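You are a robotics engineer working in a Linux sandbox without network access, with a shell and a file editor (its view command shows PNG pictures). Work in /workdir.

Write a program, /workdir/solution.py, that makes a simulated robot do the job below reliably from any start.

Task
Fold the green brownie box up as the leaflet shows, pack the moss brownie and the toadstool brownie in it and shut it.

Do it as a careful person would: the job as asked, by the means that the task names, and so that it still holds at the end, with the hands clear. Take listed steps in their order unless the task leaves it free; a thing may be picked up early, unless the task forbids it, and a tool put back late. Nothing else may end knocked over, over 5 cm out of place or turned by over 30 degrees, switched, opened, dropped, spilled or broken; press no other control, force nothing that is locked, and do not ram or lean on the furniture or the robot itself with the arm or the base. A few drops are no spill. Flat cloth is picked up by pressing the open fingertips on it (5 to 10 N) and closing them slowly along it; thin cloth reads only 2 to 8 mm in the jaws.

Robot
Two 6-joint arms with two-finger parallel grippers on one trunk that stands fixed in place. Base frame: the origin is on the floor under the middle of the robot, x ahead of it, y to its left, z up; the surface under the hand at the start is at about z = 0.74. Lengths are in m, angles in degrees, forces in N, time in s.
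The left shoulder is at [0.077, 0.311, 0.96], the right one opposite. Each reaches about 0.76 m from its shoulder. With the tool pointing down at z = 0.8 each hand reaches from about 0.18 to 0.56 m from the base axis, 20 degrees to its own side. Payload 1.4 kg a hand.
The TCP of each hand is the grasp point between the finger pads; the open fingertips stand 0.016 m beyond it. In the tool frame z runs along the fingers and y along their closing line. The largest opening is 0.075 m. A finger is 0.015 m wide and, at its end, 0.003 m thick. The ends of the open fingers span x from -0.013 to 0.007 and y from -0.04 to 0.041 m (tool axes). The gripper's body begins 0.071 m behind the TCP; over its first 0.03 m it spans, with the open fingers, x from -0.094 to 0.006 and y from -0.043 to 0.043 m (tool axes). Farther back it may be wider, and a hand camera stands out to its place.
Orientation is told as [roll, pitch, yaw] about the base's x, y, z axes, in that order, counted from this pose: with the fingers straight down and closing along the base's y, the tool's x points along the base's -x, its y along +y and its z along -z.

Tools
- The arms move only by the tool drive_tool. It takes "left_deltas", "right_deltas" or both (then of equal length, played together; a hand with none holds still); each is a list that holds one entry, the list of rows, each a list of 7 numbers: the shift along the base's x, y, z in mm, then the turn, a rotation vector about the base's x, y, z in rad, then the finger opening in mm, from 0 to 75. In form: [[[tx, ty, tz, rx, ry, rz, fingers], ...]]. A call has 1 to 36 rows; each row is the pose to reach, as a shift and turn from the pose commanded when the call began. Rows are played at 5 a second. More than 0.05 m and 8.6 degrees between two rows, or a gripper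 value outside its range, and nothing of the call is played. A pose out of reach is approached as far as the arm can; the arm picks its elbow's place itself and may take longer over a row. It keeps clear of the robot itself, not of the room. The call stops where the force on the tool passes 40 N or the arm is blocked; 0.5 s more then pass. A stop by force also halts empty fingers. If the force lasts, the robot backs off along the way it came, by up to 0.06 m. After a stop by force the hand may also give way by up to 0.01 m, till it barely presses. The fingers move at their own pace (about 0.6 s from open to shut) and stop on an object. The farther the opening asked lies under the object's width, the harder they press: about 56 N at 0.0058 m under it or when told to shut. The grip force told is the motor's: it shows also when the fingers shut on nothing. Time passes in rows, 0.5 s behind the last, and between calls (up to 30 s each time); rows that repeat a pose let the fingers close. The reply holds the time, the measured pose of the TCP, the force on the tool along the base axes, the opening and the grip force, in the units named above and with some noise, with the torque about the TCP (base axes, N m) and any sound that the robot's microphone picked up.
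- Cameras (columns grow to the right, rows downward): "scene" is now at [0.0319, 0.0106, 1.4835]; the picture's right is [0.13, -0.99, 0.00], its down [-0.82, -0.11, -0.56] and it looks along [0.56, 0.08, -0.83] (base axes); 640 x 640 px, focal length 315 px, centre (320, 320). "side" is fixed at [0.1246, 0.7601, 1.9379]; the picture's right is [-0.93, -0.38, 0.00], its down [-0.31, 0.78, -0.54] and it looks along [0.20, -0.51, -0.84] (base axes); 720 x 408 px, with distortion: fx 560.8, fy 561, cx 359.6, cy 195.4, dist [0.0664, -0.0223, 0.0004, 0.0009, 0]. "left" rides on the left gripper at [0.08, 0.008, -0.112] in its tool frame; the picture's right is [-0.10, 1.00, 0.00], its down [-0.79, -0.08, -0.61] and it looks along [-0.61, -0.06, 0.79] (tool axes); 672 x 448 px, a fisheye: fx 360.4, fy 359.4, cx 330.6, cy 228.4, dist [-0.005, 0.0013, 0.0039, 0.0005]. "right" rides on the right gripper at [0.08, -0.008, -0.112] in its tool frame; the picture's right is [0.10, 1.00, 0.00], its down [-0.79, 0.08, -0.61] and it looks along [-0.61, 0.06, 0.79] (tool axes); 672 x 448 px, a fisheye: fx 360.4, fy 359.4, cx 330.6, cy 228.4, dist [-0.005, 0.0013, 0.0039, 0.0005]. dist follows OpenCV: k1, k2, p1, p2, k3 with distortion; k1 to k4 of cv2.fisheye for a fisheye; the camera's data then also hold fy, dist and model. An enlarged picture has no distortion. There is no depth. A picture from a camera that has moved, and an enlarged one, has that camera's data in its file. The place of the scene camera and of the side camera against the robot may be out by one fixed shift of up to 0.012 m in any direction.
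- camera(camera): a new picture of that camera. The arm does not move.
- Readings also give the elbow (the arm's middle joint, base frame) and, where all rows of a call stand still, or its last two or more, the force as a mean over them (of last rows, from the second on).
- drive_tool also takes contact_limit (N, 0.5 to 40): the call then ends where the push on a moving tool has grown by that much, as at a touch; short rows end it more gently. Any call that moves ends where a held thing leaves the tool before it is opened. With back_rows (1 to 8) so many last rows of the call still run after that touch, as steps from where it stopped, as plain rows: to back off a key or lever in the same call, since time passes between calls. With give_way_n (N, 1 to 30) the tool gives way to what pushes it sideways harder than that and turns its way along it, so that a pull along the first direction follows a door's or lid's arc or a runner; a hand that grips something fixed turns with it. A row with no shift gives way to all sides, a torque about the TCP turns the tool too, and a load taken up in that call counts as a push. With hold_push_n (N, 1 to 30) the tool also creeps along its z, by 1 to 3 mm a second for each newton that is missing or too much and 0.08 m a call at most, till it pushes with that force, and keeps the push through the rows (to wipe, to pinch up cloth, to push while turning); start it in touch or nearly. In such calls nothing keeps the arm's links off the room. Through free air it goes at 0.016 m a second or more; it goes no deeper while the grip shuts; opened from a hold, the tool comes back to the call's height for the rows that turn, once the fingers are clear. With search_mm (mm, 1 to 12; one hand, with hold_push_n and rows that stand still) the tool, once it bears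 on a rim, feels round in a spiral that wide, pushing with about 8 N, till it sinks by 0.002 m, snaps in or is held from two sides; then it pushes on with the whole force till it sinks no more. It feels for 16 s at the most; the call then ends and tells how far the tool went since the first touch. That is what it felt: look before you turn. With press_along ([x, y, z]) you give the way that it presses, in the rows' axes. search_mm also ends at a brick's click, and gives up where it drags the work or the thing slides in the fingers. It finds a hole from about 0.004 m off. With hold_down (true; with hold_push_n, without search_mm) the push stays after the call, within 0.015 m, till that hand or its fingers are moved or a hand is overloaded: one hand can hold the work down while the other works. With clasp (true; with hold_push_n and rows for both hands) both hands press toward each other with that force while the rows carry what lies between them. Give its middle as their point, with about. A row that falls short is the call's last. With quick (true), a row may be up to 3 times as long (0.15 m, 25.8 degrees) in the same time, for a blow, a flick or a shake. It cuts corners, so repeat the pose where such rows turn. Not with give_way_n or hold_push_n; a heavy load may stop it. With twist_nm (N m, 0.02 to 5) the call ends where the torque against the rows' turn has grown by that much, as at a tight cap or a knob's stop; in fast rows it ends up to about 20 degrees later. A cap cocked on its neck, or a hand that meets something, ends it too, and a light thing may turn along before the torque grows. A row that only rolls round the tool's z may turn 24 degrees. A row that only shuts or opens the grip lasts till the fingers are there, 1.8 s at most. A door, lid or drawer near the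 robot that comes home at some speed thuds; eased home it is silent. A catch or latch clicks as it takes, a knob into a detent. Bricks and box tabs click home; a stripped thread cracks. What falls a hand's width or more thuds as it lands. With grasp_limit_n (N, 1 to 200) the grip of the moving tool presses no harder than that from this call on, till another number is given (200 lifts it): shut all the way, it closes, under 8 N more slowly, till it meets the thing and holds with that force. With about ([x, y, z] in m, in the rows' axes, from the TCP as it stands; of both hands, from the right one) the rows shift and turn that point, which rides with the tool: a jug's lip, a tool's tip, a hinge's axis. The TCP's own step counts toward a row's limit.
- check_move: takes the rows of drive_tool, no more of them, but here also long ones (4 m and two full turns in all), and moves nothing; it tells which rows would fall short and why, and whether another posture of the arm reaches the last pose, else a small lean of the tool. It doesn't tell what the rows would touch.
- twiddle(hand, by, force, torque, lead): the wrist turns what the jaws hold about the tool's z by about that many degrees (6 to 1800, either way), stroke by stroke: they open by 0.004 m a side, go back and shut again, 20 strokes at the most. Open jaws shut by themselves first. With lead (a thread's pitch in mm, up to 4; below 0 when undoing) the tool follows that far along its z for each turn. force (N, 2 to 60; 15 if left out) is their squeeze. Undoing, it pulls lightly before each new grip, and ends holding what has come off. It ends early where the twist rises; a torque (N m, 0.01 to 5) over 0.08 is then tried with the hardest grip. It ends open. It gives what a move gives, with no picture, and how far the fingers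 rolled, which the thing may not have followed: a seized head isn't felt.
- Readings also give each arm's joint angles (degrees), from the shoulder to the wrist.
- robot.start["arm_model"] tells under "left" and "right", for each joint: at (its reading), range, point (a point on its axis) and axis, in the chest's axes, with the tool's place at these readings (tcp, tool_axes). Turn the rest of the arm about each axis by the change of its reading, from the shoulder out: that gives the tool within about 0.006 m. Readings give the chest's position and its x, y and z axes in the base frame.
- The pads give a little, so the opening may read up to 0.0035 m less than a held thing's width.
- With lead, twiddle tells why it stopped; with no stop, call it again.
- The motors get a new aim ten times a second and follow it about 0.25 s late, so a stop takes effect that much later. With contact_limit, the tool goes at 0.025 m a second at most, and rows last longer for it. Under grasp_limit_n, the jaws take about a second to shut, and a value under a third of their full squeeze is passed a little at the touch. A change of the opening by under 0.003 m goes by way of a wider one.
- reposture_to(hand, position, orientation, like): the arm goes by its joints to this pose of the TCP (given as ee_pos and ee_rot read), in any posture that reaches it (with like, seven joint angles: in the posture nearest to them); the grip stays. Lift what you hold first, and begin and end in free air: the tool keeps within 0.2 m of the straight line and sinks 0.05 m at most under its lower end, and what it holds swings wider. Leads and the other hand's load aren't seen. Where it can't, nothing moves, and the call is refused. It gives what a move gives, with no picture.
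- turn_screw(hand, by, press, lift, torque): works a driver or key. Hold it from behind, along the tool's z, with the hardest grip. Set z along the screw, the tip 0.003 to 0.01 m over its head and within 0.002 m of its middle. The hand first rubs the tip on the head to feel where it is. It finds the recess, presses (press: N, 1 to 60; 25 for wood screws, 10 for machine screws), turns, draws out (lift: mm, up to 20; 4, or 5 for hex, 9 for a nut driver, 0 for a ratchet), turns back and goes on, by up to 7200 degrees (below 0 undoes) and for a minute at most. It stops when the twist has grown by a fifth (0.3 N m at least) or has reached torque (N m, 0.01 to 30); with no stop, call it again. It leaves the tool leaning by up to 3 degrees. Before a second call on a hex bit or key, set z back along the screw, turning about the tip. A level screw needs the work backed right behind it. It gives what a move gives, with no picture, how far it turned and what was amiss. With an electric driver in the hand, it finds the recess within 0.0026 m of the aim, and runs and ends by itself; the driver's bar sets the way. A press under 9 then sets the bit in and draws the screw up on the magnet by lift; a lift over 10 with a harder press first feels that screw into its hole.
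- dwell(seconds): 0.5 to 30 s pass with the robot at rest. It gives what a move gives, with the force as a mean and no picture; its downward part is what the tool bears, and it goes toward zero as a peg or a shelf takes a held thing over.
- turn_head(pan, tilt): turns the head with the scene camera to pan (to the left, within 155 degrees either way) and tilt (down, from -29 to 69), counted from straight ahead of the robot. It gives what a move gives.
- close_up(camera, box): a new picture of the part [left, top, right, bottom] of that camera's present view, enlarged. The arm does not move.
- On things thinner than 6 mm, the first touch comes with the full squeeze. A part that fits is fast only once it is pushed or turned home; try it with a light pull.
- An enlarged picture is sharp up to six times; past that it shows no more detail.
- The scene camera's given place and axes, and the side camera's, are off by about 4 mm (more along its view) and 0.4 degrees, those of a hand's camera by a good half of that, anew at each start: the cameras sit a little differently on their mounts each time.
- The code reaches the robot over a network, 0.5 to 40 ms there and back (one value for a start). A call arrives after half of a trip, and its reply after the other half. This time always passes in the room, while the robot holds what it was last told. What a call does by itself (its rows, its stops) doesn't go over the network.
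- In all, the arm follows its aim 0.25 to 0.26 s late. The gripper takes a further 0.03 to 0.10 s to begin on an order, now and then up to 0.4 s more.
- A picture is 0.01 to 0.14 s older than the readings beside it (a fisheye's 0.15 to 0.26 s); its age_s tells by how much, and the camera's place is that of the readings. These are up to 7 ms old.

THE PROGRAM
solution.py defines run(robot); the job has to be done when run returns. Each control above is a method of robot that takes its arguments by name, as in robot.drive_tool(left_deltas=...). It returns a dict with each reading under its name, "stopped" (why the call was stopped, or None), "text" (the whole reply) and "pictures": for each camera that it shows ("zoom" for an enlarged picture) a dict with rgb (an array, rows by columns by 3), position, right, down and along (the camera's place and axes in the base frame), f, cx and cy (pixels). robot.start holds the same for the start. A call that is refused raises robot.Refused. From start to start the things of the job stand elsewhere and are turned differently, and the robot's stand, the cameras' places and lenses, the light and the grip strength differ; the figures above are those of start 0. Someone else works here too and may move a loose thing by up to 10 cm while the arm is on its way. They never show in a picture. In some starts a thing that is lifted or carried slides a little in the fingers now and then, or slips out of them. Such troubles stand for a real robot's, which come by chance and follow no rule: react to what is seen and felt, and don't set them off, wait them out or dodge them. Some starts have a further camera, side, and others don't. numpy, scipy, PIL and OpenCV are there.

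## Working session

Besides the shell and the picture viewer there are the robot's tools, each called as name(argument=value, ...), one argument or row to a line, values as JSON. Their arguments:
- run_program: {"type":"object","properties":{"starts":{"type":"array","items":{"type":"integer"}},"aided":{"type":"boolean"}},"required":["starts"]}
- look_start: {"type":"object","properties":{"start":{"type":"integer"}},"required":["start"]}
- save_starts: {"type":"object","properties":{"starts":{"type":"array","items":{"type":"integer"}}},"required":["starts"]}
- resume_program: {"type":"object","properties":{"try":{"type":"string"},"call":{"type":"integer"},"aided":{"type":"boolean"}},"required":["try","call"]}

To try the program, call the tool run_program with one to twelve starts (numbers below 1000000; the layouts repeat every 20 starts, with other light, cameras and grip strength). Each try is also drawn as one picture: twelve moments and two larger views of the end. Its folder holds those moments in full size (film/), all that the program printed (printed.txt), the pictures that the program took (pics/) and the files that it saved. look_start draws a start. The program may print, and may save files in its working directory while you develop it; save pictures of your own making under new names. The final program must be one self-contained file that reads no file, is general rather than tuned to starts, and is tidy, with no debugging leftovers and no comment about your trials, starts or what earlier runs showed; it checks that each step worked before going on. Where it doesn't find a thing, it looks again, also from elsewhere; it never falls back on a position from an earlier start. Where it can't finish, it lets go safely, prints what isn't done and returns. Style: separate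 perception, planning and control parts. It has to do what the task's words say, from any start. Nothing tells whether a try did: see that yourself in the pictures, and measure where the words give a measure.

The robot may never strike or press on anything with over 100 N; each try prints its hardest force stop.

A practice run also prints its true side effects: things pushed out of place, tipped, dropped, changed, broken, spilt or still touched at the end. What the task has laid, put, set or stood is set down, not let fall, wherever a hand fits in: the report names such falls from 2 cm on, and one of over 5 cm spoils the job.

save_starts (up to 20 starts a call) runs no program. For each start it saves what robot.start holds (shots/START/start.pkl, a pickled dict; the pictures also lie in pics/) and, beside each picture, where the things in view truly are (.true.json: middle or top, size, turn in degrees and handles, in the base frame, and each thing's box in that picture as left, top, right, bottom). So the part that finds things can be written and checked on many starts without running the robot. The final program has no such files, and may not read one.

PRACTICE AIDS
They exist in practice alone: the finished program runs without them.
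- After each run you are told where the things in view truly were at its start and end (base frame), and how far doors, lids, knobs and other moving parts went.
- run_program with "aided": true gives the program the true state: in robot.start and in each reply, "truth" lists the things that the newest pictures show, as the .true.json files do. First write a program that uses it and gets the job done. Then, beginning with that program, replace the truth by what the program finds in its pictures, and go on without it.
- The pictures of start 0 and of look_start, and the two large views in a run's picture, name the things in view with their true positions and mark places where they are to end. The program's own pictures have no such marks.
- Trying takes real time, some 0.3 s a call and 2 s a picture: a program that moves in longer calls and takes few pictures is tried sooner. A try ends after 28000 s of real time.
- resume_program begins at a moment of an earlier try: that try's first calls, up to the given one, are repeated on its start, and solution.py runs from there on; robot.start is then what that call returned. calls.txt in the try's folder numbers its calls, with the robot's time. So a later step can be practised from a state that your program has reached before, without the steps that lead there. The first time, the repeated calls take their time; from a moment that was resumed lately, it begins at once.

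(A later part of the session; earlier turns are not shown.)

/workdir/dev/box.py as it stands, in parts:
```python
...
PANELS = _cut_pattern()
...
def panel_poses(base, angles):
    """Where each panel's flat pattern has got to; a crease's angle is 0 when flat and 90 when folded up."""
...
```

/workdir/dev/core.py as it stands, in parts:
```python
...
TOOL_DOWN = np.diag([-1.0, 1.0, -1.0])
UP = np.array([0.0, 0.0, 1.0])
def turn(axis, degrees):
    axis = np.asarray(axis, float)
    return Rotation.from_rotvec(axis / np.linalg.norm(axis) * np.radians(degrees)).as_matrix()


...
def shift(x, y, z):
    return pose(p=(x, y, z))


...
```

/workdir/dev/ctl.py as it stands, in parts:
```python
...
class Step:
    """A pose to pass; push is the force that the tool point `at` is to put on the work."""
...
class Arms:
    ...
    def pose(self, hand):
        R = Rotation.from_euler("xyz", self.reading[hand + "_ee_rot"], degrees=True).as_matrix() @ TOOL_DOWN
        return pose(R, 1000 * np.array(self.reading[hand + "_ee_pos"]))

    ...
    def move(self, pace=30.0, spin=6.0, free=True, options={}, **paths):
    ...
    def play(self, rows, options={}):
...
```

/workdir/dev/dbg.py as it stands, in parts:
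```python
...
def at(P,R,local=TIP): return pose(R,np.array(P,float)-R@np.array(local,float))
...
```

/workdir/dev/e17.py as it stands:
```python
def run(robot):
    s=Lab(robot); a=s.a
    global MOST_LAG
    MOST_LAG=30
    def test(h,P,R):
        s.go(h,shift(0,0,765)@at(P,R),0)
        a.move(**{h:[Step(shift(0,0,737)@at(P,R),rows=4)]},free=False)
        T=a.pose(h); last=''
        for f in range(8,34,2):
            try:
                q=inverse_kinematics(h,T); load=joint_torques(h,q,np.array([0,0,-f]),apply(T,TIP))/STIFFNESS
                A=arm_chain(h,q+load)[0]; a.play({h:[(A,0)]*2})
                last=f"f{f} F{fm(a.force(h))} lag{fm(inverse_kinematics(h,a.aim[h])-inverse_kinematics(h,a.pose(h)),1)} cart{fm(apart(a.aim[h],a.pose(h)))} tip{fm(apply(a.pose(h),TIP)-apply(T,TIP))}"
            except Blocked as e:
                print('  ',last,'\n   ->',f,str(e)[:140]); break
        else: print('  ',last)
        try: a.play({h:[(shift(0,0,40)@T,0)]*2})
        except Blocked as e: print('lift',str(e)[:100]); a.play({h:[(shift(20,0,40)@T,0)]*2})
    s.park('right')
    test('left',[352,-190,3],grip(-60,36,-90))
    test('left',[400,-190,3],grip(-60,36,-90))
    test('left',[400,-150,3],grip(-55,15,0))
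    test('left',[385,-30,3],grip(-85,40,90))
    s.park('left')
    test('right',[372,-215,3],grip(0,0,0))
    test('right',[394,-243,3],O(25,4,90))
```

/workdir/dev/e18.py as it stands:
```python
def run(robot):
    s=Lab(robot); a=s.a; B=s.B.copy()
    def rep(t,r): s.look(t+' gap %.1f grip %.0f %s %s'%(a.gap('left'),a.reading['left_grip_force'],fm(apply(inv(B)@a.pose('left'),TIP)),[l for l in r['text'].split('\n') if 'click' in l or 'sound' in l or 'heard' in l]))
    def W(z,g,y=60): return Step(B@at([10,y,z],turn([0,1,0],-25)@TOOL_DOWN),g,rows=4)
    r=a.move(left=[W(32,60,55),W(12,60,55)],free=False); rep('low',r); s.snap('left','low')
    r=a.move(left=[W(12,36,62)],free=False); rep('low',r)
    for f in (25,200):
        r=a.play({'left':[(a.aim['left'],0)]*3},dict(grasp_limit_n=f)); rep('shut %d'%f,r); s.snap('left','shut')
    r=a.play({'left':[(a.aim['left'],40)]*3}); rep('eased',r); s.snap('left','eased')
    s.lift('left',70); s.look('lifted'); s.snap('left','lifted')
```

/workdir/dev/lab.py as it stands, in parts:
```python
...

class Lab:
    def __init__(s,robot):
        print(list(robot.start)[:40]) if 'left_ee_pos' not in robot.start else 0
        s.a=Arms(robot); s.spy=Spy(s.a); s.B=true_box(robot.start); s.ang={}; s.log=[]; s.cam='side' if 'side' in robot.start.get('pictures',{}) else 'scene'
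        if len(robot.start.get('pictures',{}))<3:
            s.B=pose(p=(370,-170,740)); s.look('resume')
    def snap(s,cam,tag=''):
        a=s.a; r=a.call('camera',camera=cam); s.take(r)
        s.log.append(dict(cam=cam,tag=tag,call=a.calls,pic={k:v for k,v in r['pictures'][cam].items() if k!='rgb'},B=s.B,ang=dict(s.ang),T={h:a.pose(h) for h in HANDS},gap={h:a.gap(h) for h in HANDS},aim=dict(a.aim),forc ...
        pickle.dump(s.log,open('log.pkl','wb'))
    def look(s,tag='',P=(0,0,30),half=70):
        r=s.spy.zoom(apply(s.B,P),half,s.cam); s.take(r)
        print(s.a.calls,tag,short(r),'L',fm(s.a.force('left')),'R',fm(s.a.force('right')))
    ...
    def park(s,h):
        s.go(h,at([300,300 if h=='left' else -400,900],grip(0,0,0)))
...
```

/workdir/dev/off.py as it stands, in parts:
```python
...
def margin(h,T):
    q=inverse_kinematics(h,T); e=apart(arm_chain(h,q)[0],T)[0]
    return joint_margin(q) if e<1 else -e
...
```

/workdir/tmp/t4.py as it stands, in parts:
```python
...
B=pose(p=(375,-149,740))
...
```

resume_program(
  try="038_start13",
  call=247,
  aided=true,
)

```text
start 13: the program crashed; ended at 409 s after 3 calls; force stops 0; side effects: bake box inner is still touched; picture: runs/040_start13/film.png
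truly, at the start (base frame, m): green brownie box middle [0.447, -0.144, 0.741], turned 179.0 degrees; moss brownie middle [0.452, 0.139, 0.758], turned -88.0 degrees; green brownie box inside top [0.447, -0.145, 0.743], turned 179.0 degrees; toadstool brownie middle [0.572, 0.142, 0.758], turned -88.0 degrees; green brownie box right side middle [0.344, -0.141, 0.741], turned to -0.0 degrees (shut 90.0, open 0.0); green brownie box right back ear middle [0.342, -0.239, 0.741], turned to 0.0 degrees (shut 90.0, open 0.0); green brownie box back wall middle [0.445, -0.247, 0.741], turned to -0.0 degrees (shut 90.0, open 0.0); cottage door middle [0.458, 0.422, 0.775], turned -90.0 degrees; wafer ridge roll middle [0.348, 0.37, 0.76], turned 0.0 degrees; green brownie box right front ear middle [0.347, -0.043, 0.741], turned to -0.0 degrees (shut 90.0, open 0.0); marble wafer board middle [0.348, 0.37, 0.748], turned -90.0 degrees; green brownie box right lid wing middle [0.352, -0.346, 0.741], turned to 0.0 degrees (shut 90.0, open 0.0); forked fir half middle [0.508, 0.412, 0.788], turned -90.0 degrees; green brownie box front wall middle [0.45, -0.04, 0.741], turned to -0.0 degrees (shut 90.0, open 0.0); green brownie box lid middle [0.442, -0.345, 0.741], turned to -0.0 degrees (shut 90.0, open 0.0); green brownie box left side middle [0.55, -0.146, 0.741], turned to -0.0 degrees (shut 90.0, open 0.0)
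truly, at the end (base frame, m): green brownie box middle [0.389, -0.214, 0.741], turned 176.0 degrees; moss brownie middle [0.452, 0.139, 0.758], turned -88.0 degrees; green brownie box inside top [0.389, -0.216, 0.743], turned 176.0 degrees; toadstool brownie middle [0.572, 0.142, 0.758], turned -88.0 degrees; green brownie box inner wall middle [0.392, -0.17, 0.786], turned to 54.3 degrees (shut 90.0, open 0.0); green brownie box front wall middle [0.394, -0.141, 0.773], turned to 86.5 degrees (shut 90.0, open 0.0); green brownie box wall top middle [0.394, -0.142, 0.805], turned to 78.3 degrees (shut 90.0, open 0.0); green brownie box right front ear middle [0.352, -0.143, 0.773], turned to 89.4 degrees (shut 90.0, open 0.0); green brownie box left side middle [0.461, -0.219, 0.773], turned to 89.7 degrees (shut 90.0, open 0.0); green brownie box right back ear middle [0.343, -0.279, 0.773], turned to 89.8 degrees (shut 90.0, open 0.0); green brownie box right side middle [0.318, -0.209, 0.773], turned to 90.3 degrees (shut 90.0, open 0.0); green brownie box left back ear middle [0.427, -0.286, 0.773], turned to 88.7 degrees (shut 90.0, open 0.0); green brownie box back wall middle [0.383, -0.317, 0.741], turned to -0.0 degrees (shut 90.0, open 0.0); green brownie box right lid wing middle [0.286, -0.412, 0.742], turned to 0.2 degrees (shut 90.0, open 0.0); green brownie box lid middle [0.376, -0.415, 0.741], turned to 0.0 degrees (shut 90.0, open 0.0); green brownie box left lid wing middle [0.466, -0.424, 0.742], turned to 0.1 degrees (shut 90.0, open 0.0)
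truly, parts that move: green brownie box right side turns from 90 (shut) to 0 (open) degrees: -0 at the start, -0 to 90.3 on the way, 90.3 at the end; green brownie box right back ear turns from 90 (shut) to 0 (open) degrees: 0 at the start, 0 to 89.8 on the way, 89.8 at the end; green brownie box back wall turns from 90 (shut) to 0 (open) degrees: -0 at the start, -0 to -0 on the way, -0 at the end; green brownie box right front ear turns from 90 (shut) to 0 (open) degrees: -0 at the start, -0 to 89.5 on the way, 89.4 at the end; green brownie box right lid wing turns from 90 (shut) to 0 (open) degrees: 0 at the start, 0 to 0.2 on the way, 0.2 at the end; green brownie box front wall turns from 90 (shut) to 0 (open) degrees: -0 at the start, -0 to 88.6 on the way, 86.5 at the end; green brownie box lid turns from 90 (shut) to 0 (open) degrees: -0 at the start, -0 to -0 on the way, 0 at the end; green brownie box left side turns from 90 (shut) to 0 (open) degrees: -0 at the start, -0 to 89.7 on the way, 89.7 at the end
2 resume box(389 -219 741)y-4t0 iw=61 fw=89 wt=89 rfe=90 ls=90 rbe=90 rs=90 lbe=89 L (2 -1 -0) R (-1 1 -3)
Traceback (most recent call last):
  File "solution.py", line 455, in run
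    r=a.move(left=[W(32,60,55),W(12,60,55)],free=False); rep('low',r); s.snap('left','low')
  File "solution.py", line 241, in move
    reply = self.play({h: rows for h, (rows, _) in planned.items()}, options)
  File "solution.py", line 286, in play
    raise Blocked(cut)
<run_path>.Blocked: left hand out of reach, approached as far as the arm can: row 3 (row 3: the arm would meet the other arm; short by 0.004 m and 1.0 degrees)
```

```bash
cd /workdir/dev; python3 - <<'EOF'
s=open('e18.py').read()
s=s.replace("    r=a.move(left=[W(32,60,55),W(12,60,55)],free=False)","    s.park('right')\n    r=a.move(left=[W(30,46,62),W(12,46,60)],free=False)")
open('e18.py','w').write(s)
EOF
./mk.sh core.py box.py ctl.py dbg.py lab.py e18.py
```

```text
(no output)
```

resume_program(
  try="038_start13",
  call=247,
  aided=true,
)

```text
start 13: the program crashed; ended at 424 s after 19 calls; force stops 0; side effects: bake box front is still touched; bake box inner is still touched; picture: runs/041_start13/film.png
truly, at the start (base frame, m): green brownie box middle [0.447, -0.144, 0.741], turned 179.0 degrees; moss brownie middle [0.452, 0.139, 0.758], turned -88.0 degrees; green brownie box inside top [0.447, -0.145, 0.743], turned 179.0 degrees; toadstool brownie middle [0.572, 0.142, 0.758], turned -88.0 degrees; green brownie box right side middle [0.344, -0.141, 0.741], turned to -0.0 degrees (shut 90.0, open 0.0); green brownie box right back ear middle [0.342, -0.239, 0.741], turned to 0.0 degrees (shut 90.0, open 0.0); green brownie box back wall middle [0.445, -0.247, 0.741], turned to -0.0 degrees (shut 90.0, open 0.0); cottage door middle [0.458, 0.422, 0.775], turned -90.0 degrees; wafer ridge roll middle [0.348, 0.37, 0.76], turned 0.0 degrees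; green brownie box right front ear middle [0.347, -0.043, 0.741], turned to -0.0 degrees (shut 90.0, open 0.0); marble wafer board middle [0.348, 0.37, 0.748], turned -90.0 degrees; green brownie box right lid wing middle [0.352, -0.346, 0.741], turned to 0.0 degrees (shut 90.0, open 0.0); forked fir half middle [0.508, 0.412, 0.788], turned -90.0 degrees; green brownie box front wall middle [0.45, -0.04, 0.741], turned to -0.0 degrees (shut 90.0, open 0.0); green brownie box lid middle [0.442, -0.345, 0.741], turned to -0.0 degrees (shut 90.0, open 0.0); green brownie box left side middle [0.55, -0.146, 0.741], turned to -0.0 degrees (shut 90.0, open 0.0)
truly, at the end (base frame, m): green brownie box middle [0.387, -0.204, 0.755], turned 173.0 degrees; moss brownie middle [0.452, 0.139, 0.758], turned -88.0 degrees; green brownie box inside top [0.386, -0.206, 0.757], turned 173.0 degrees; toadstool brownie middle [0.572, 0.142, 0.758], turned -88.0 degrees; green brownie box wall top middle [0.394, -0.137, 0.829], turned to 58.2 degrees (shut 90.0, open 0.0); green brownie box inner wall middle [0.391, -0.164, 0.812], turned to 68.3 degrees (shut 90.0, open 0.0); green brownie box front wall middle [0.395, -0.134, 0.796], turned to 83.2 degrees (shut 90.0, open 0.0); green brownie box right front ear middle [0.352, -0.135, 0.795], turned to 89.3 degrees (shut 90.0, open 0.0); green brownie box left side middle [0.458, -0.216, 0.787], turned to 89.3 degrees (shut 90.0, open 0.0); green brownie box right side middle [0.315, -0.2, 0.787], turned to 90.3 degrees (shut 90.0, open 0.0); green brownie box left back ear middle [0.421, -0.281, 0.778], turned to 87.8 degrees (shut 90.0, open 0.0); green brownie box right back ear middle [0.337, -0.271, 0.778], turned to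 88.9 degrees (shut 90.0, open 0.0); green brownie box back wall middle [0.375, -0.306, 0.744], turned to 3.5 degrees (shut 90.0, open 0.0); green brownie box right lid wing middle [0.274, -0.396, 0.742], turned to 1.0 degrees (shut 90.0, open 0.0); green brownie box lid middle [0.364, -0.403, 0.742], turned to 3.2 degrees (shut 90.0, open 0.0); green brownie box lid flap middle [0.353, -0.496, 0.742], turned to 0.5 degrees (shut 90.0, open 0.0)
truly, parts that move: green brownie box right side turns from 90 (shut) to 0 (open) degrees: -0 at the start, -0 to 90.3 on the way, 90.3 at the end; green brownie box right back ear turns from 90 (shut) to 0 (open) degrees: 0 at the start, 0 to 89.8 on the way, 88.9 at the end; green brownie box back wall turns from 90 (shut) to 0 (open) degrees: -0 at the start, -1.6 to 3.5 on the way, 3.5 at the end; green brownie box right front ear turns from 90 (shut) to 0 (open) degrees: -0 at the start, -0 to 89.6 on the way, 89.3 at the end; green brownie box right lid wing turns from 90 (shut) to 0 (open) degrees: 0 at the start, 0 to 1 on the way, 1 at the end; green brownie box front wall turns from 90 (shut) to 0 (open) degrees: -0 at the start, -0 to 90 on the way, 83.2 at the end; green brownie box lid turns from 90 (shut) to 0 (open) degrees: -0 at the start, -1 to 3.2 on the way, 3.2 at the end; green brownie box left side turns from 90 (shut) to 0 (open) degrees: -0 at the start, -0 to 89.7 on the way, 89.3 at the end
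2 resume box(389 -219 741)y-4t0 iw=61 fw=89 wt=89 rfe=90 ls=90 rbe=90 rs=90 lbe=89 L (2 -1 -0) R (-1 1 -3)
5 low gap 46.0 grip 1 (6 62 10) [] box(385 -203 741)y-5t0 iw=60 fw=88 wt=84 rfe=90 ls=90 rs=90 lbe=88 rbe=90 L (4 -6 5) R (-6 2 -2)
9 low gap 36.4 grip 2 (11 63 16) [] box(386 -208 746)y-6t1 iw=66 fw=89 wt=88 rfe=90 ls=89 rs=90 lbe=88 rbe=89 L (-8 10 -1) R (-5 2 -3)
11 shut 25 gap 15.2 grip 21 (15 59 26) [] box(388 -220 750)y-6t5 fw=90 iw=102 wt=72 rfe=90 ls=89 rs=90 lbe=88 rbe=89 bw=3 rlw=1 l=1 L (4 -6 1) R (-5 2 -2)
14 shut 200 gap 8.4 grip 43 (14 61 23) [] box(387 -222 753)y-6t1 fw=90 iw=112 wt=68 rfe=90 ls=89 rs=90 lbe=88 rbe=89 rlw=1 bw=-2 l=-1 L (1 -3 0) R (-4 3 -2)
17 eased gap 39.2 grip 1 (14 61 23) [] box(388 -209 742)y-6t0 iw=83 fw=88 wt=68 rfe=90 ls=89 rs=90 lbe=88 rbe=89 rlw=1 L (-2 2 0) R (-5 2 -1)
Traceback (most recent call last):
  File "solution.py", line 461, in run
    s.lift('left',70); s.look('lifted'); s.snap('left','lifted')
    ~~~~~~^^^^^^^^^^^
  File "solution.py", line 358, in lift
    a=s.a; T=a.pose(h); a.move(**{h:[Step(T,rows=4),Step(shift(0,0,dz)@T)]},free=False)
                        ~~~~~~^^^^^^^^^^^^^^^^^^^^^^^^^^^^^^^^^^^^^^^^^^^^^^^^^^^^^^^^^
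  File "solution.py", line 241, in move
    reply = self.play({h: rows for h, (rows, _) in planned.items()}, options)
  File "solution.py", line 286, in play
    raise Blocked(cut)
<run_path>.Blocked: left hand out of reach, approached as far as the arm can: row 7 (row 7: the arm can't take that pose from this posture; short by 0.047 m and 2.0 degrees)
```

```bash
cd /workdir/dev; python3 - <<'EOF'
s=open('e18.py').read()
s=s[:s.index("    for f in (25,200)")]+"""    r=a.play({'left':[(a.aim['left'],0)]*3},dict(grasp_limit_n=200)); rep('shut',r)
    r=a.move(left=[Step(a.pose('left'),rows=2),Step(W(12,0,67).T,0,rows=4)],free=False); rep('down',r)
    r=a.move(left=[Step(a.pose('left'),push=[0,0,-12],rows=4)],free=False); rep('press',r)
    for f in (20,8):
        r=a.play({'left':[(a.aim['left'],0)]*4},dict(grasp_limit_n=f)); rep('ease %d'%f,r)
    s.snap('left','eased')
    r=a.move(left=[Step(a.pose('left'),rows=3)],free=False)
    r=a.play({'left':[(a.aim['left'],g) for g in (12,16,24,40)]}); rep('open',r); s.snap('left','eased')
    a.move(left=[Step(shift(-20,0,40)@a.pose('left'))],free=False); s.park('left'); s.look('lifted')
"""
open('e18.py','w').write(s)
EOF
./mk.sh core.py box.py ctl.py dbg.py lab.py e18.py
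```

```text
(no output)
```

resume_program(
  try="038_start13",
  call=247,
  aided=true,
)

```text
start 13: the program ran to its end; ended at 432 s after 27 calls; force stops 0; side effects: none; picture: runs/042_start13/film.png
truly, at the start (base frame, m): green brownie box middle [0.447, -0.144, 0.741], turned 179.0 degrees; moss brownie middle [0.452, 0.139, 0.758], turned -88.0 degrees; green brownie box inside top [0.447, -0.145, 0.743], turned 179.0 degrees; toadstool brownie middle [0.572, 0.142, 0.758], turned -88.0 degrees; green brownie box right side middle [0.344, -0.141, 0.741], turned to -0.0 degrees (shut 90.0, open 0.0); green brownie box right back ear middle [0.342, -0.239, 0.741], turned to 0.0 degrees (shut 90.0, open 0.0); green brownie box back wall middle [0.445, -0.247, 0.741], turned to -0.0 degrees (shut 90.0, open 0.0); cottage door middle [0.458, 0.422, 0.775], turned -90.0 degrees; wafer ridge roll middle [0.348, 0.37, 0.76], turned 0.0 degrees; green brownie box right front ear middle [0.347, -0.043, 0.741], turned to -0.0 degrees (shut 90.0, open 0.0); marble wafer board middle [0.348, 0.37, 0.748], turned -90.0 degrees; green brownie box right lid wing middle [0.352, -0.346, 0.741], turned to 0.0 degrees (shut 90.0, open 0.0); forked fir half middle [0.508, 0.412, 0.788], turned -90.0 degrees; green brownie box front wall middle [0.45, -0.04, 0.741], turned to -0.0 degrees (shut 90.0, open 0.0); green brownie box lid middle [0.442, -0.345, 0.741], turned to -0.0 degrees (shut 90.0, open 0.0); green brownie box left side middle [0.55, -0.146, 0.741], turned to -0.0 degrees (shut 90.0, open 0.0)
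truly, at the end (base frame, m): green brownie box middle [0.385, -0.224, 0.741], turned 174.0 degrees; moss brownie middle [0.452, 0.139, 0.758], turned -88.0 degrees; green brownie box inside top [0.385, -0.225, 0.743], turned 174.0 degrees; toadstool brownie middle [0.572, 0.142, 0.758], turned -88.0 degrees; green brownie box right lid wing middle [0.274, -0.418, 0.742], turned to 0.2 degrees (shut 90.0, open 0.0); wafer ridge roll middle [0.348, 0.37, 0.76], turned 0.0 degrees; green brownie box right back ear middle [0.336, -0.288, 0.773], turned to 89.2 degrees (shut 90.0, open 0.0); green brownie box lid middle [0.365, -0.424, 0.741], turned to -0.0 degrees (shut 90.0, open 0.0); marble wafer board middle [0.348, 0.37, 0.748], turned -90.0 degrees; green brownie box back wall middle [0.374, -0.326, 0.741], turned to 0.0 degrees (shut 90.0, open 0.0); green brownie box left back ear middle [0.42, -0.297, 0.773], turned to 88.1 degrees (shut 90.0, open 0.0); green brownie box lid flap middle [0.355, -0.516, 0.742], turned to 0.1 degrees (shut 90.0, open 0.0); cottage fence middle [0.458, 0.325, 0.771], turned -90.0 degrees; green brownie box right side middle [0.314, -0.217, 0.773], turned to 90.3 degrees (shut 90.0, open 0.0); green brownie box left lid wing middle [0.454, -0.436, 0.742], turned to 0.2 degrees (shut 90.0, open 0.0); cottage door middle [0.458, 0.422, 0.775], turned -90.0 degrees
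truly, parts that move: green brownie box right side turns from 90 (shut) to 0 (open) degrees: -0 at the start, -0 to 90.3 on the way, 90.3 at the end; green brownie box right back ear turns from 90 (shut) to 0 (open) degrees: 0 at the start, 0 to 89.8 on the way, 89.2 at the end; green brownie box back wall turns from 90 (shut) to 0 (open) degrees: -0 at the start, -1.6 to 0.1 on the way, 0 at the end; green brownie box right front ear turns from 90 (shut) to 0 (open) degrees: -0 at the start, -0 to 89.6 on the way, 89.6 at the end; green brownie box right lid wing turns from 90 (shut) to 0 (open) degrees: 0 at the start, 0 to 0.2 on the way, 0.2 at the end; green brownie box front wall turns from 90 (shut) to 0 (open) degrees: -0 at the start, -0 to 90 on the way, 89.7 at the end; green brownie box lid turns from 90 (shut) to 0 (open) degrees: -0 at the start, -0.4 to 0.2 on the way, -0 at the end; green brownie box left side turns from 90 (shut) to 0 (open) degrees: -0 at the start, -0 to 89.7 on the way, 89.4 at the end
2 resume box(389 -219 741)y-4t0 iw=61 fw=89 wt=89 rfe=90 ls=90 rbe=90 rs=90 lbe=89 L (2 -1 -0) R (-1 1 -3)
5 low gap 45.6 grip 0 (5 63 9) [] box(384 -202 741)y-4t0 iw=60 fw=88 wt=85 rfe=90 ls=90 rs=90 lbe=89 rbe=90 L (-5 10 3) R (-4 2 -2)
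9 low gap 36.0 grip 2 (12 60 13) [] box(386 -210 744)y-6t1 iw=68 fw=89 wt=86 rfe=90 ls=89 rs=90 lbe=88 rbe=90 L (-7 9 1) R (-6 3 -3)
11 shut gap 8.4 grip 50 (15 58 16) [] box(388 -226 747)y-6t1 fw=90 iw=109 wt=71 rfe=90 ls=89 rs=90 lbe=88 rbe=89 bw=-2 L (-7 10 1) R (-5 3 -3)
13 down gap 8.4 grip 50 (12 62 12) [] box(385 -221 742)y-6t0 fw=90 iw=109 wt=71 rfe=90 ls=89 rs=90 lbe=88 rbe=89 L (6 -12 -0) R (-6 3 -2)
15 press gap 8.4 grip 50 (10 62 8) [] box(385 -221 742)y-6t0 fw=90 iw=109 wt=71 rfe=90 ls=89 rs=90 lbe=88 rbe=89 L (4 -8 13) R (-4 2 -2)
17 ease 20 gap 8.8 grip 22 (10 62 8) [] box(385 -221 742)y-6t0 fw=90 iw=109 wt=71 rfe=90 ls=89 rs=90 lbe=88 rbe=89 L (2 -7 13) R (-5 2 -2)
19 ease 8 gap 9.2 grip 12 (10 62 8) [] box(385 -221 742)y-6t0 fw=90 iw=106 wt=75 rfe=90 ls=89 rs=90 lbe=88 rbe=89 L (3 -5 12) R (-4 2 -2)
23 open gap 39.6 grip 0 (12 63 10) [] box(385 -224 741)y-6t0 fw=90 iw=102 wt=77 rfe=90 ls=89 rs=90 lbe=88 rbe=89 L (5 -7 2) R (-4 3 -1)
27 lifted box(385 -224 741)y-6t0 rbe=89 lbe=88 rs=90 L (6 -0 2) R (-4 2 -1)
```

```bash
cd /workdir/dev; python3 - <<'EOF'
s=open('lab.py').read()
s=s.replace("class Lab:\n    def __init__(s,robot):\n","""class Ears:
    def __init__(s,robot): s.r=robot; s.start=robot.start; s.n=0
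    def __getattr__(s,name):
        def f(**k):
            r=getattr(s.r,name)(**k); s.n+=1
            odd={k:v for k,v in r.items() if not re.match('left_|right_|chest|head pan|truth|pictures|text|clock|stopped|(left|right) joints allow',k)}
            if odd: print('  !!',s.n,odd)
            return r
        return f
class Lab:
    def __init__(s,robot):
        robot=Ears(robot)
""")
open('lab.py','w').write(s)
s=open('e18.py').read()
s=s[:s.index("    a.move(left=[Step(shift(-20,0,40)")]+"""    a.move(left=[Step(W(50,0,64).T),Step(W(80,0,64).T),Step(W(80,0,64).T,0,rows=3)],free=False); B=s.B.copy()
    P=lambda z:B@at([0,66,z],turn([0,1,0],-15)@turn([1,0,0],-10)@TOOL_DOWN)
    a.move(left=[Step(P(78))]); a.move(left=[Step(P(74))]); s.snap('left','over top')
    r=a.move(left=[Step(P(60),rows=4)],free=False); rep('touch',r); T=a.pose('left')
    for f in (10,18,26):
        r=a.move(left=[Step(T,push=[0,0,-f],rows=5)],free=False); rep('top %d'%f,r); s.snap('left','top')
    a.move(left=[Step(T,rows=4),Step(P(90))],free=False); s.snap('left','done'); s.look('lifted'); s.park('left'); s.snap('scene')
"""
open('e18.py','w').write(s)
EOF
./mk.sh core.py box.py ctl.py dbg.py lab.py e18.py
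```

```text
(no output)
```

resume_program(
  try="038_start13",
  call=247,
  aided=true,
)

```text
start 13: the program ran to its end; ended at 445 s after 44 calls; force stops 0; side effects: none; picture: runs/043_start13/film.png
truly, at the start (base frame, m): green brownie box middle [0.447, -0.144, 0.741], turned 179.0 degrees; moss brownie middle [0.452, 0.139, 0.758], turned -88.0 degrees; green brownie box inside top [0.447, -0.145, 0.743], turned 179.0 degrees; toadstool brownie middle [0.572, 0.142, 0.758], turned -88.0 degrees; green brownie box right side middle [0.344, -0.141, 0.741], turned to -0.0 degrees (shut 90.0, open 0.0); green brownie box right back ear middle [0.342, -0.239, 0.741], turned to 0.0 degrees (shut 90.0, open 0.0); green brownie box back wall middle [0.445, -0.247, 0.741], turned to -0.0 degrees (shut 90.0, open 0.0); cottage door middle [0.458, 0.422, 0.775], turned -90.0 degrees; wafer ridge roll middle [0.348, 0.37, 0.76], turned 0.0 degrees; green brownie box right front ear middle [0.347, -0.043, 0.741], turned to -0.0 degrees (shut 90.0, open 0.0); marble wafer board middle [0.348, 0.37, 0.748], turned -90.0 degrees; green brownie box right lid wing middle [0.352, -0.346, 0.741], turned to 0.0 degrees (shut 90.0, open 0.0); forked fir half middle [0.508, 0.412, 0.788], turned -90.0 degrees; green brownie box front wall middle [0.45, -0.04, 0.741], turned to -0.0 degrees (shut 90.0, open 0.0); green brownie box lid middle [0.442, -0.345, 0.741], turned to -0.0 degrees (shut 90.0, open 0.0); green brownie box left side middle [0.55, -0.146, 0.741], turned to -0.0 degrees (shut 90.0, open 0.0)
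truly, at the end (base frame, m): green brownie box middle [0.379, -0.213, 0.742], turned 175.0 degrees; moss brownie middle [0.452, 0.139, 0.758], turned -88.0 degrees; green brownie box inside top [0.379, -0.215, 0.743], turned 175.0 degrees; toadstool brownie middle [0.572, 0.142, 0.758], turned -88.0 degrees; green brownie box right lid wing middle [0.27, -0.408, 0.742], turned to 1.2 degrees (shut 90.0, open 0.0); wafer ridge roll middle [0.348, 0.37, 0.76], turned 0.0 degrees; green brownie box lid middle [0.36, -0.413, 0.741], turned to 0.0 degrees (shut 90.0, open 0.0); green brownie box right back ear middle [0.331, -0.277, 0.773], turned to 89.0 degrees (shut 90.0, open 0.0); marble wafer board middle [0.348, 0.37, 0.748], turned -90.0 degrees; green brownie box back wall middle [0.369, -0.316, 0.742], turned to -0.0 degrees (shut 90.0, open 0.0); green brownie box lid flap middle [0.351, -0.506, 0.742], turned to 0.1 degrees (shut 90.0, open 0.0); green brownie box left back ear middle [0.415, -0.286, 0.774], turned to 87.9 degrees (shut 90.0, open 0.0); cottage fence middle [0.458, 0.325, 0.771], turned -90.0 degrees; green brownie box left lid wing middle [0.45, -0.425, 0.742], turned to 0.1 degrees (shut 90.0, open 0.0); green brownie box right side middle [0.308, -0.206, 0.773], turned to 90.3 degrees (shut 90.0, open 0.0); cottage door middle [0.458, 0.422, 0.775], turned -90.0 degrees
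truly, parts that move: green brownie box right side turns from 90 (shut) to 0 (open) degrees: -0 at the start, -0 to 90.3 on the way, 90.3 at the end; green brownie box right back ear turns from 90 (shut) to 0 (open) degrees: 0 at the start, 0 to 89.8 on the way, 89 at the end; green brownie box back wall turns from 90 (shut) to 0 (open) degrees: -0 at the start, -1.5 to -0 on the way, -0 at the end; green brownie box right front ear turns from 90 (shut) to 0 (open) degrees: -0 at the start, -0 to 90 on the way, 89.6 at the end; green brownie box right lid wing turns from 90 (shut) to 0 (open) degrees: 0 at the start, 0 to 1.3 on the way, 1.2 at the end; green brownie box front wall turns from 90 (shut) to 0 (open) degrees: -0 at the start, -0 to 90.4 on the way, 89.6 at the end; green brownie box lid turns from 90 (shut) to 0 (open) degrees: -0 at the start, -0.5 to 0.1 on the way, 0 at the end; green brownie box left side turns from 90 (shut) to 0 (open) degrees: -0 at the start, -0 to 89.7 on the way, 88.9 at the end
=90 lbe=88 rbe=89 L (-8 10 -1) R (-6 3 -3)
  !! 11 {'4.57 times; it has an f, cx and cy of its own': ''}
11 shut gap 8.4 grip 50 (13 62 23) [] box(386 -221 752)y-6t1 fw=90 iw=109 wt=71 rfe=90 ls=89 rs=90 lbe=88 rbe=89 rlw=1 bw=-2 L (3 -5 0) R (-4 2 -1)
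  !! 13 {'4.57 times; it has an f, cx and cy of its own': ''}
13 down gap 8.4 grip 51 (9 65 12) [] box(382 -217 742)y-6t0 fw=90 iw=109 wt=71 rfe=90 ls=89 rs=90 lbe=88 rbe=89 rlw=1 L (7 -14 1) R (-6 3 -1)
  !! 15 {'4.57 times; it has an f, cx and cy of its own': ''}
15 press gap 8.4 grip 50 (7 66 8) [] box(382 -217 742)y-6t0 fw=90 iw=109 wt=71 rfe=90 ls=89 rs=90 lbe=88 rbe=89 rlw=1 L (-2 2 11) R (-5 2 -2)
  !! 17 {'4.57 times; it has an f, cx and cy of its own': ''}
17 ease 20 gap 8.8 grip 22 (7 66 8) [] box(382 -217 742)y-6t0 fw=90 iw=109 wt=71 rfe=90 ls=89 rs=90 lbe=88 rbe=89 rlw=1 L (4 -8 13) R (-5 2 -2)
  !! 18 {'heard': 'click, click'}
  !! 19 {'4.57 times; it has an f, cx and cy of its own': ''}
19 ease 8 gap 9.2 grip 10 (7 66 7) ['heard: click, click'] box(382 -217 742)y-6t0 fw=90 iw=100 wt=80 rfe=90 ls=89 rs=90 lbe=88 rbe=89 rlw=1 L (-2 0 12) R (-4 2 -2)
  !! 20 {'taken': ''}
  !! 23 {'4.57 times; it has an f, cx and cy of its own': ''}
23 open gap 40.0 grip 0 (8 65 10) [] box(382 -218 742)y-6t0 fw=90 iw=99 wt=80 rfe=90 ls=89 rs=90 lbe=88 rbe=89 rlw=1 L (0 0 1) R (-4 3 -1)
  !! 24 {'taken': ''}
  !! 28 {'taken': ''}
  !! 30 {'4.57 times; it has an f, cx and cy of its own': ''}
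30 touch gap 0.0 grip 1 (-1 65 70) [] box(379 -213 741)y-5t0 wt=81 iw=98 fw=90 rfe=90 rs=90 ls=89 rbe=89 lbe=88 rlw=1 L (6 -5 9) R (-3 2 -1)
  !! 32 {'4.57 times; it has an f, cx and cy of its own': ''}
32 top 10 gap 0.0 grip 0 (-2 66 68) [] box(379 -213 741)y-5t0 wt=81 iw=98 fw=90 rfe=90 rs=90 ls=89 rbe=89 lbe=88 rlw=1 L (-1 3 14) R (-4 1 -2)
  !! 33 {'taken': ''}
  !! 35 {'4.57 times; it has an f, cx and cy of its own': ''}
35 top 18 gap 0.0 grip 0 (-2 68 67) [] box(379 -213 741)y-5t0 wt=81 iw=98 fw=90 rfe=90 rs=90 ls=89 rbe=89 lbe=88 rlw=1 L (-6 8 18) R (-4 2 -1)
  !! 36 {'taken': ''}
  !! 38 {'4.57 times; it has an f, cx and cy of its own': ''}
38 top 26 gap 0.0 grip 0 (-2 67 67) [] box(379 -213 741)y-5t0 wt=82 iw=97 fw=90 rfe=90 rs=90 ls=89 rbe=89 lbe=88 rlw=1 L (-6 8 15) R (-4 3 -1)
  !! 39 {'taken': ''}
  !! 41 {'taken': ''}
  !! 42 {'4.57 times; it has an f, cx and cy of its own': ''}
42 lifted box(379 -213 742)y-5t0 wt=82 iw=97 fw=90 rfe=90 ls=89 rs=90 lbe=88 rbe=89 rlw=1 L (-10 13 -1) R (-4 2 -1)
  !! 44 {'taken': ''}
```

```bash
cd /workdir
cat dev/off.py; cat dev/util.py
```

```text
# offline clearance checks and drawings
import numpy as np, cv2, os
D=os.path.dirname(os.path.abspath(__file__))
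for f in ('core.py','box.py','ctl.py','dbg.py'): exec(open(f'{D}/{f}').read())
from scipy.spatial import cKDTree, ConvexHull
def fill(V,step=5):
    V=np.array(V,float); H=ConvexHull(V); P=[]
    for s in H.simplices:
        a,b,c=V[s]; n=int(max(np.linalg.norm(b-a),np.linalg.norm(c-a),np.linalg.norm(c-b))/step)+1
        i,j=np.meshgrid(np.arange(n+1),np.arange(n+1)); m=i+j<=n
        P.append(a+np.outer(i[m]/n,b-a)+np.outer(j[m]/n,c-a))
    P=np.vstack(P); return P[np.unique(np.round(P/step*1.5),axis=0,return_index=True)[1]]
def cube(x0,x1,y0,y1,z0,z1): return [(x,y,z) for x in(x0,x1) for y in(y0,y1) for z in(z0,z1)]
def cyl(a,b,r):
    a,b=np.array(a,float),np.array(b,float); d=(b-a)/np.linalg.norm(b-a); u=np.cross(d,[.3,.5,.8]); u/=np.linalg.norm(u); v=np.cross(d,u)
    return [e+r*(np.cos(t)*u+np.sin(t)*v) for e in(a,b) for t in np.arange(10)*np.pi/5]
SEC=[(16,-6,3),(-6,-24,8),(-28,-50,14),(-55,-94,20),(-71,-94,20)]
FIN=[[(x,y,z) for z,w,t in SEC[i:i+2] for x in(6,w) for y in(0,t)] for i in range(4)]
BODY=[cube(-94,6,-43,43,-101,-71),cyl((-44,0,-101),(-44,0,-140),30),cyl((-44,0,-140),(-44,0,-195),36),cube(78,112,-22,22,-140,-105),cube(-14,85,-4,4,-130,-120)]
FINP=np.vstack([fill(f,3) for f in FIN]); BODYP=np.vstack([fill(b,7) for b in BODY])
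def hand_parts(T,gap):
    o=[apply(T,np.array(f)*[1,s,1]+[0,s*gap/2,0]) for f in FIN for s in(1,-1)]
    return o+[apply(T,b) for b in BODY]
def hand_cloud(T,gap): return apply(T,np.vstack([FINP*[1,s,1]+[0,s*gap/2,0] for s in(1,-1)]+[BODYP]))
def arm_caps(h,T):
    _,p,_=arm_chain(h,inverse_kinematics(h,T)); return [(p[1],p[2],45),(p[2],p[3],38),(p[3],p[4],40)]
def capdist(P,caps):
    o=1e9
    for a,b,r in caps:
        t=np.clip((P-a)@(b-a)/((b-a)@(b-a)),0,1); o=min(o,np.linalg.norm(P-a-np.outer(t,b-a),axis=1).min()-r)
    return o
def hands_gap(TL,gL,TR,gR):
    L,R=hand_cloud(TL,gL)[::3],hand_cloud(TR,gR)[::3]; cl,cr=arm_caps('left',TL),arm_caps('right',TR)
    d=cKDTree(L).query(R)[0].min()
    return min(d,capdist(L,cr),capdist(R,cl),*[capdist(np.linspace(a,b,12),cr)-r for a,b,r in cl])
def margin(h,T):
    q=inverse_kinematics(h,T); e=apart(arm_chain(h,q)[0],T)[0]
    return joint_margin(q) if e<1 else -e
def panel_gap(P,T,name):
    Q=apply(inv(T),P); poly=np.array(PANELS[name][3],float); a=poly; b=np.roll(poly,-1,0)
    t=np.clip(np.einsum('nkd,kd->nk',Q[:,None,:2]-a,b-a)/((b-a)**2).sum(1),0,1)
    d=np.linalg.norm(Q[:,None,:2]-a-t[...,None]*(b-a),axis=2).min(1)
    ins=(((a[:,1]>Q[:,1:2])!=(b[:,1]>Q[:,1:2]))&(Q[:,:1]<(b[:,0]-a[:,0])*(Q[:,1:2]-a[:,1])/(b[:,1]-a[:,1]+1e-9)+a[:,0])).sum(1)%2
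    return (np.hypot(d*(1-ins),Q[:,2]-1.5)-1.5).min()
def box_gaps(T,gap,B,ang,skip=25,lim=12):
    P=hand_cloud(T,gap); P=P[apply(inv(T),P)[:,2]<16-skip]; ps=panel_poses(B,ang)
    o={n:panel_gap(P[::2],ps[n],n) for n in PANELS}; o['table']=P[:,2].min()-TABLE
    return {k:round(v) for k,v in o.items() if v<lim}
def draw(B,ang,hands,views=((200,35),(180,89),(270,10)),size=420,span=520,centre=None):
    polys=[]; ps=panel_poses(B,ang); c=B[:3,3]+[0,0,50] if centre is None else np.array(centre)
    for n in PANELS: polys.append((apply(ps[n],[(x,y,1.5) for x,y in PANELS[n][3]]),(60,170,90),n))
    for h,(T,g) in hands.items():
        for V in hand_parts(T,g)+[np.array(cyl(a,b,r)) for a,b,r in arm_caps(h,T)[1:]]:
            for s in ConvexHull(V).simplices: polys.append((V[s],(200,120,120) if h=='left' else (120,120,210),None))
    out=[]
    for az,el in views:
        w=np.array([np.cos(np.radians(az))*np.cos(np.radians(el)),np.sin(np.radians(az))*np.cos(np.radians(el)),np.sin(np.radians(el))])
        r=np.cross(UP,w); r/=np.linalg.norm(r); u=np.cross(w,r)
        I=np.full((size,size,3),245,np.uint8); Z=np.full((size,size),-1e9); yy,xx=np.mgrid[:size,:size]
        for V,col,n in polys:
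            q=np.c_[(V-c)@r*size/span+size/2,size/2-(V-c)@u*size/span,(V-c)@w]
            N=np.cross(q[1]-q[0],q[2]-q[0]); N/=np.linalg.norm(N)+1e-9
            if abs(N[2])<1e-3: continue
            m=np.zeros((size,size),np.uint8); cv2.fillPoly(m,[np.int32(q[:,:2].round())],1)
            if n: cv2.polylines(m,[np.int32(q[:,:2].round())],True,2)
            k=m>0; z=np.clip(q[0,2]-(N[0]*(xx[k]-q[0,0])+N[1]*(yy[k]-q[0,1]))/N[2],q[:,2].min(),q[:,2].max()); f=z>Z[k]
            iy,ix=yy[k][f],xx[k][f]; Z[iy,ix]=z[f]; I[iy,ix]=np.outer(np.where(m[iy,ix]==2,.4,.55+.45*abs(N[2])),col)
        out.append(I)
    return np.hstack(out)
def save(rows): cv2.imwrite('/workdir/tmp/m.png',np.vstack(rows)[...,::-1])
import json, numpy as np, cv2, pickle, glob
from PIL import Image, ImageDraw
def load(path):
    p=json.load(open(path.replace('.png','.json')))
    for k in ('position','right','down','along','dist'):
        if k in p: p[k]=np.array(p[k])
    p['rgb']=np.array(Image.open(path).convert('RGB'))
    return p
def project(p,P):
    d=np.asarray(P,float)-p['position']
    x=d@p['right'];y=d@p['down'];z=d@p['along']
    m=p.get('model')
    if m=='fisheye':
        r=np.hypot(x,y)+1e-12; th=np.arctan2(r,z); k=p['dist']
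        t=th*(1+k[0]*th**2+k[1]*th**4+k[2]*th**6+k[3]*th**8)
        a,b=x/r*t,y/r*t
    else:
        a,b=x/z,y/z
        if m=='radial':
            k=p['dist'];r2=a*a+b*b;s=1+k[0]*r2+k[1]*r2*r2+k[4]*r2**3
            a,b=a*s+2*k[2]*a*b+k[3]*(r2+2*a*a), b*s+k[2]*(r2+2*b*b)+2*k[3]*a*b
    return np.stack([p['cx']+p['f']*a,p['cy']+p.get('fy',p['f'])*b],-1)
```

```bash
cd /workdir/dev; cat > s1.py <<'EOF'
from off import *
def wing_pose(B,name,ang,beta,cam,r=36,y=-226):
    sx=PANELS[name][1][0]; c,n=np.cos(np.radians(beta)),np.sin(np.radians(beta))
    Z=np.array([-sx*n,c,0]); X=cam*np.array([sx*c,n,0])     # cam=+1: camera outward
    return panel_poses(B,ang)[name]@at([sx*(67+r),y,1.5],np.c_[X,np.cross(Z,X),Z])
if __name__=='__main__':
  for bx,by in ((400,-85),):
    B=pose(p=(bx,by,740))
    for name in ('near wing','far wing'):
      for cam in (1,-1):
        print(name,'cam',cam)
        for beta in (0,15,30,45,60):
            row=[]
            for lam in (30,47,65,88):
                m=[margin('right',wing_pose(B,name,{'back wall':lam,name:t},beta,cam)) for t in range(0,161,10)]
                ok=[t for t,v in zip(range(0,161,10),m) if v>4]
                row.append(''.join('#' if v>8 else '+' if v>2 else '.' for v in m))
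            print('  beta',beta,' | '.join(row))
EOF
python3 s1.py
```

```text
near wing cam 1
  beta 0 ################+ | ##############+.. | ############..... | #########+.......
  beta 15 ################+ | ##############... | ###########+..... | ########+........
  beta 30 ##############+.. | #############+... | ##########+...... | #######+.........
  beta 45 #############+... | ++##########+.... | #########........ | ######...........
  beta 60 ....+########.... | ...+######+...... | .+#####+......... | #####............
near wing cam -1
  beta 0 ...........###### | ........######### | .....+########### | ...##############
  beta 15 .........######+. | ......+########## | ....+############ | ..+#########+++++
  beta 30 .......+######+.. | .....#########+.. | ...##########+... | ..#######+.......
  beta 45 .....########+... | ...+########+.... | ..+########+..... | .+#####+.........
  beta 60 .....########.... | ....########..... | ..+######+....... | .#####+..........
far wing cam 1
  beta 0 ...+############+ | .....+########### | .......########## | .........########
  beta 15 ......+########## | .....+########### | .......+######### | .........+#######
  beta 30 .......########## | .......########## | ........+######## | ...........######
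  beta 45 .......+######### | ........######### | .........+####### | ............#####
  beta 60 ........######### | ........+######## | ..........####### | ............+####
far wing cam -1
  beta 0 ......+++........ | ++#########...... | #############.... | .......+######+..
  beta 15 .......+##+...... | ......+#####+.... | .......+#####+... | ..........+####..
  beta 30 .......+####+.... | ........#####+... | .........#####+.. | ...........####+.
  beta 45 ........######... | ........+#####+.. | .........+#####.. | ............###+.
  beta 60 ........#######+. | .........######+. | ..........#####+. | ............+##+.
```

```bash
cd /workdir/dev; cat > s2.py <<'EOF'
from s1 import *
ths=np.arange(0,165,10); lams=np.arange(30,91,10)
for bx,by in ((400,-85),(440,-120)):
  for yaw in (-45,-30,-15,0,15,30,45):
    B=pose(turn(UP,yaw),(bx,by,740)); out=[]
    for name in ('near wing','far wing'):
        best=[]
        for cam,betas in ((1,(25,35,45)),(-1,(0,10,20,30))):
            for beta in betas:
                M=np.array([[margin('right',wing_pose(B,name,{'back wall':l,name:t},beta,cam)) for l in lams] for t in ths])
                best.append((round(M.max(1).min()),cam,beta,[int(lams[M[i].argmax()]) for i in (0,5,10,16)]))
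        best.sort(reverse=True); out.append(f'{name}: {best[0]} {best[1][:3]}')
    print(bx,by,yaw,*out)
EOF
python3 s2.py
```

```text
400 -85 -45 near wing: (39, -1, 30, [70, 50, 50, 50]) (39, -1, 20) far wing: (40, -1, 20, [50, 40, 50, 70]) (38, -1, 10)
400 -85 -30 near wing: (33, -1, 20, [80, 60, 50, 40]) (32, -1, 30) far wing: (23, -1, 10, [40, 40, 50, 90]) (21, -1, 20)
400 -85 -15 near wing: (12, -1, 30, [90, 60, 30, 40]) (11, -1, 20) far wing: (6, -1, 10, [50, 40, 50, 90]) (2, -1, 0)
400 -85 0 near wing: (1, 1, 25, [90, 70, 40, 30]) (-5, 1, 35) far wing: (-7, 1, 25, [50, 50, 40, 60]) (-15, -1, 0)
400 -85 15 near wing: (-8, 1, 25, [60, 60, 60, 50]) (-17, -1, 20) far wing: (-31, -1, 0, [80, 70, 80, 90]) (-50, 1, 25)
400 -85 30 near wing: (-17, 1, 25, [80, 90, 80, 70]) (-19, 1, 45) far wing: (-49, -1, 0, [90, 90, 90, 40]) (-70, 1, 25)
400 -85 45 near wing: (-16, 1, 45, [80, 60, 80, 80]) (-16, 1, 25) far wing: (-60, -1, 0, [90, 90, 90, 60]) (-80, 1, 25)
440 -120 -45 near wing: (40, -1, 20, [80, 60, 50, 50]) (39, -1, 30) far wing: (35, -1, 20, [40, 40, 50, 80]) (29, -1, 10)
440 -120 -30 near wing: (22, -1, 30, [90, 60, 40, 40]) (21, -1, 20) far wing: (15, -1, 10, [40, 40, 50, 90]) (11, -1, 0)
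440 -120 -15 near wing: (1, 1, 35, [90, 60, 30, 30]) (1, -1, 30) far wing: (-3, -1, 10, [50, 40, 50, 90]) (-6, -1, 0)
440 -120 0 near wing: (-5, 1, 25, [90, 40, 50, 40]) (-10, 1, 45) far wing: (-22, -1, 0, [70, 60, 60, 90]) (-42, 1, 25)
440 -120 15 near wing: (-9, 1, 35, [60, 60, 60, 50]) (-14, 1, 45) far wing: (-58, -1, 0, [90, 80, 80, 30]) (-79, 1, 25)
440 -120 30 near wing: (-15, 1, 25, [90, 90, 90, 60]) (-16, 1, 45) far wing: (-72, -1, 0, [90, 90, 90, 50]) (-93, 1, 25)
440 -120 45 near wing: (-12, -1, 10, [60, 40, 90, 90]) (-17, 1, 35) far wing: (-79, -1, 0, [90, 90, 90, 70]) (-99, 1, 25)
```

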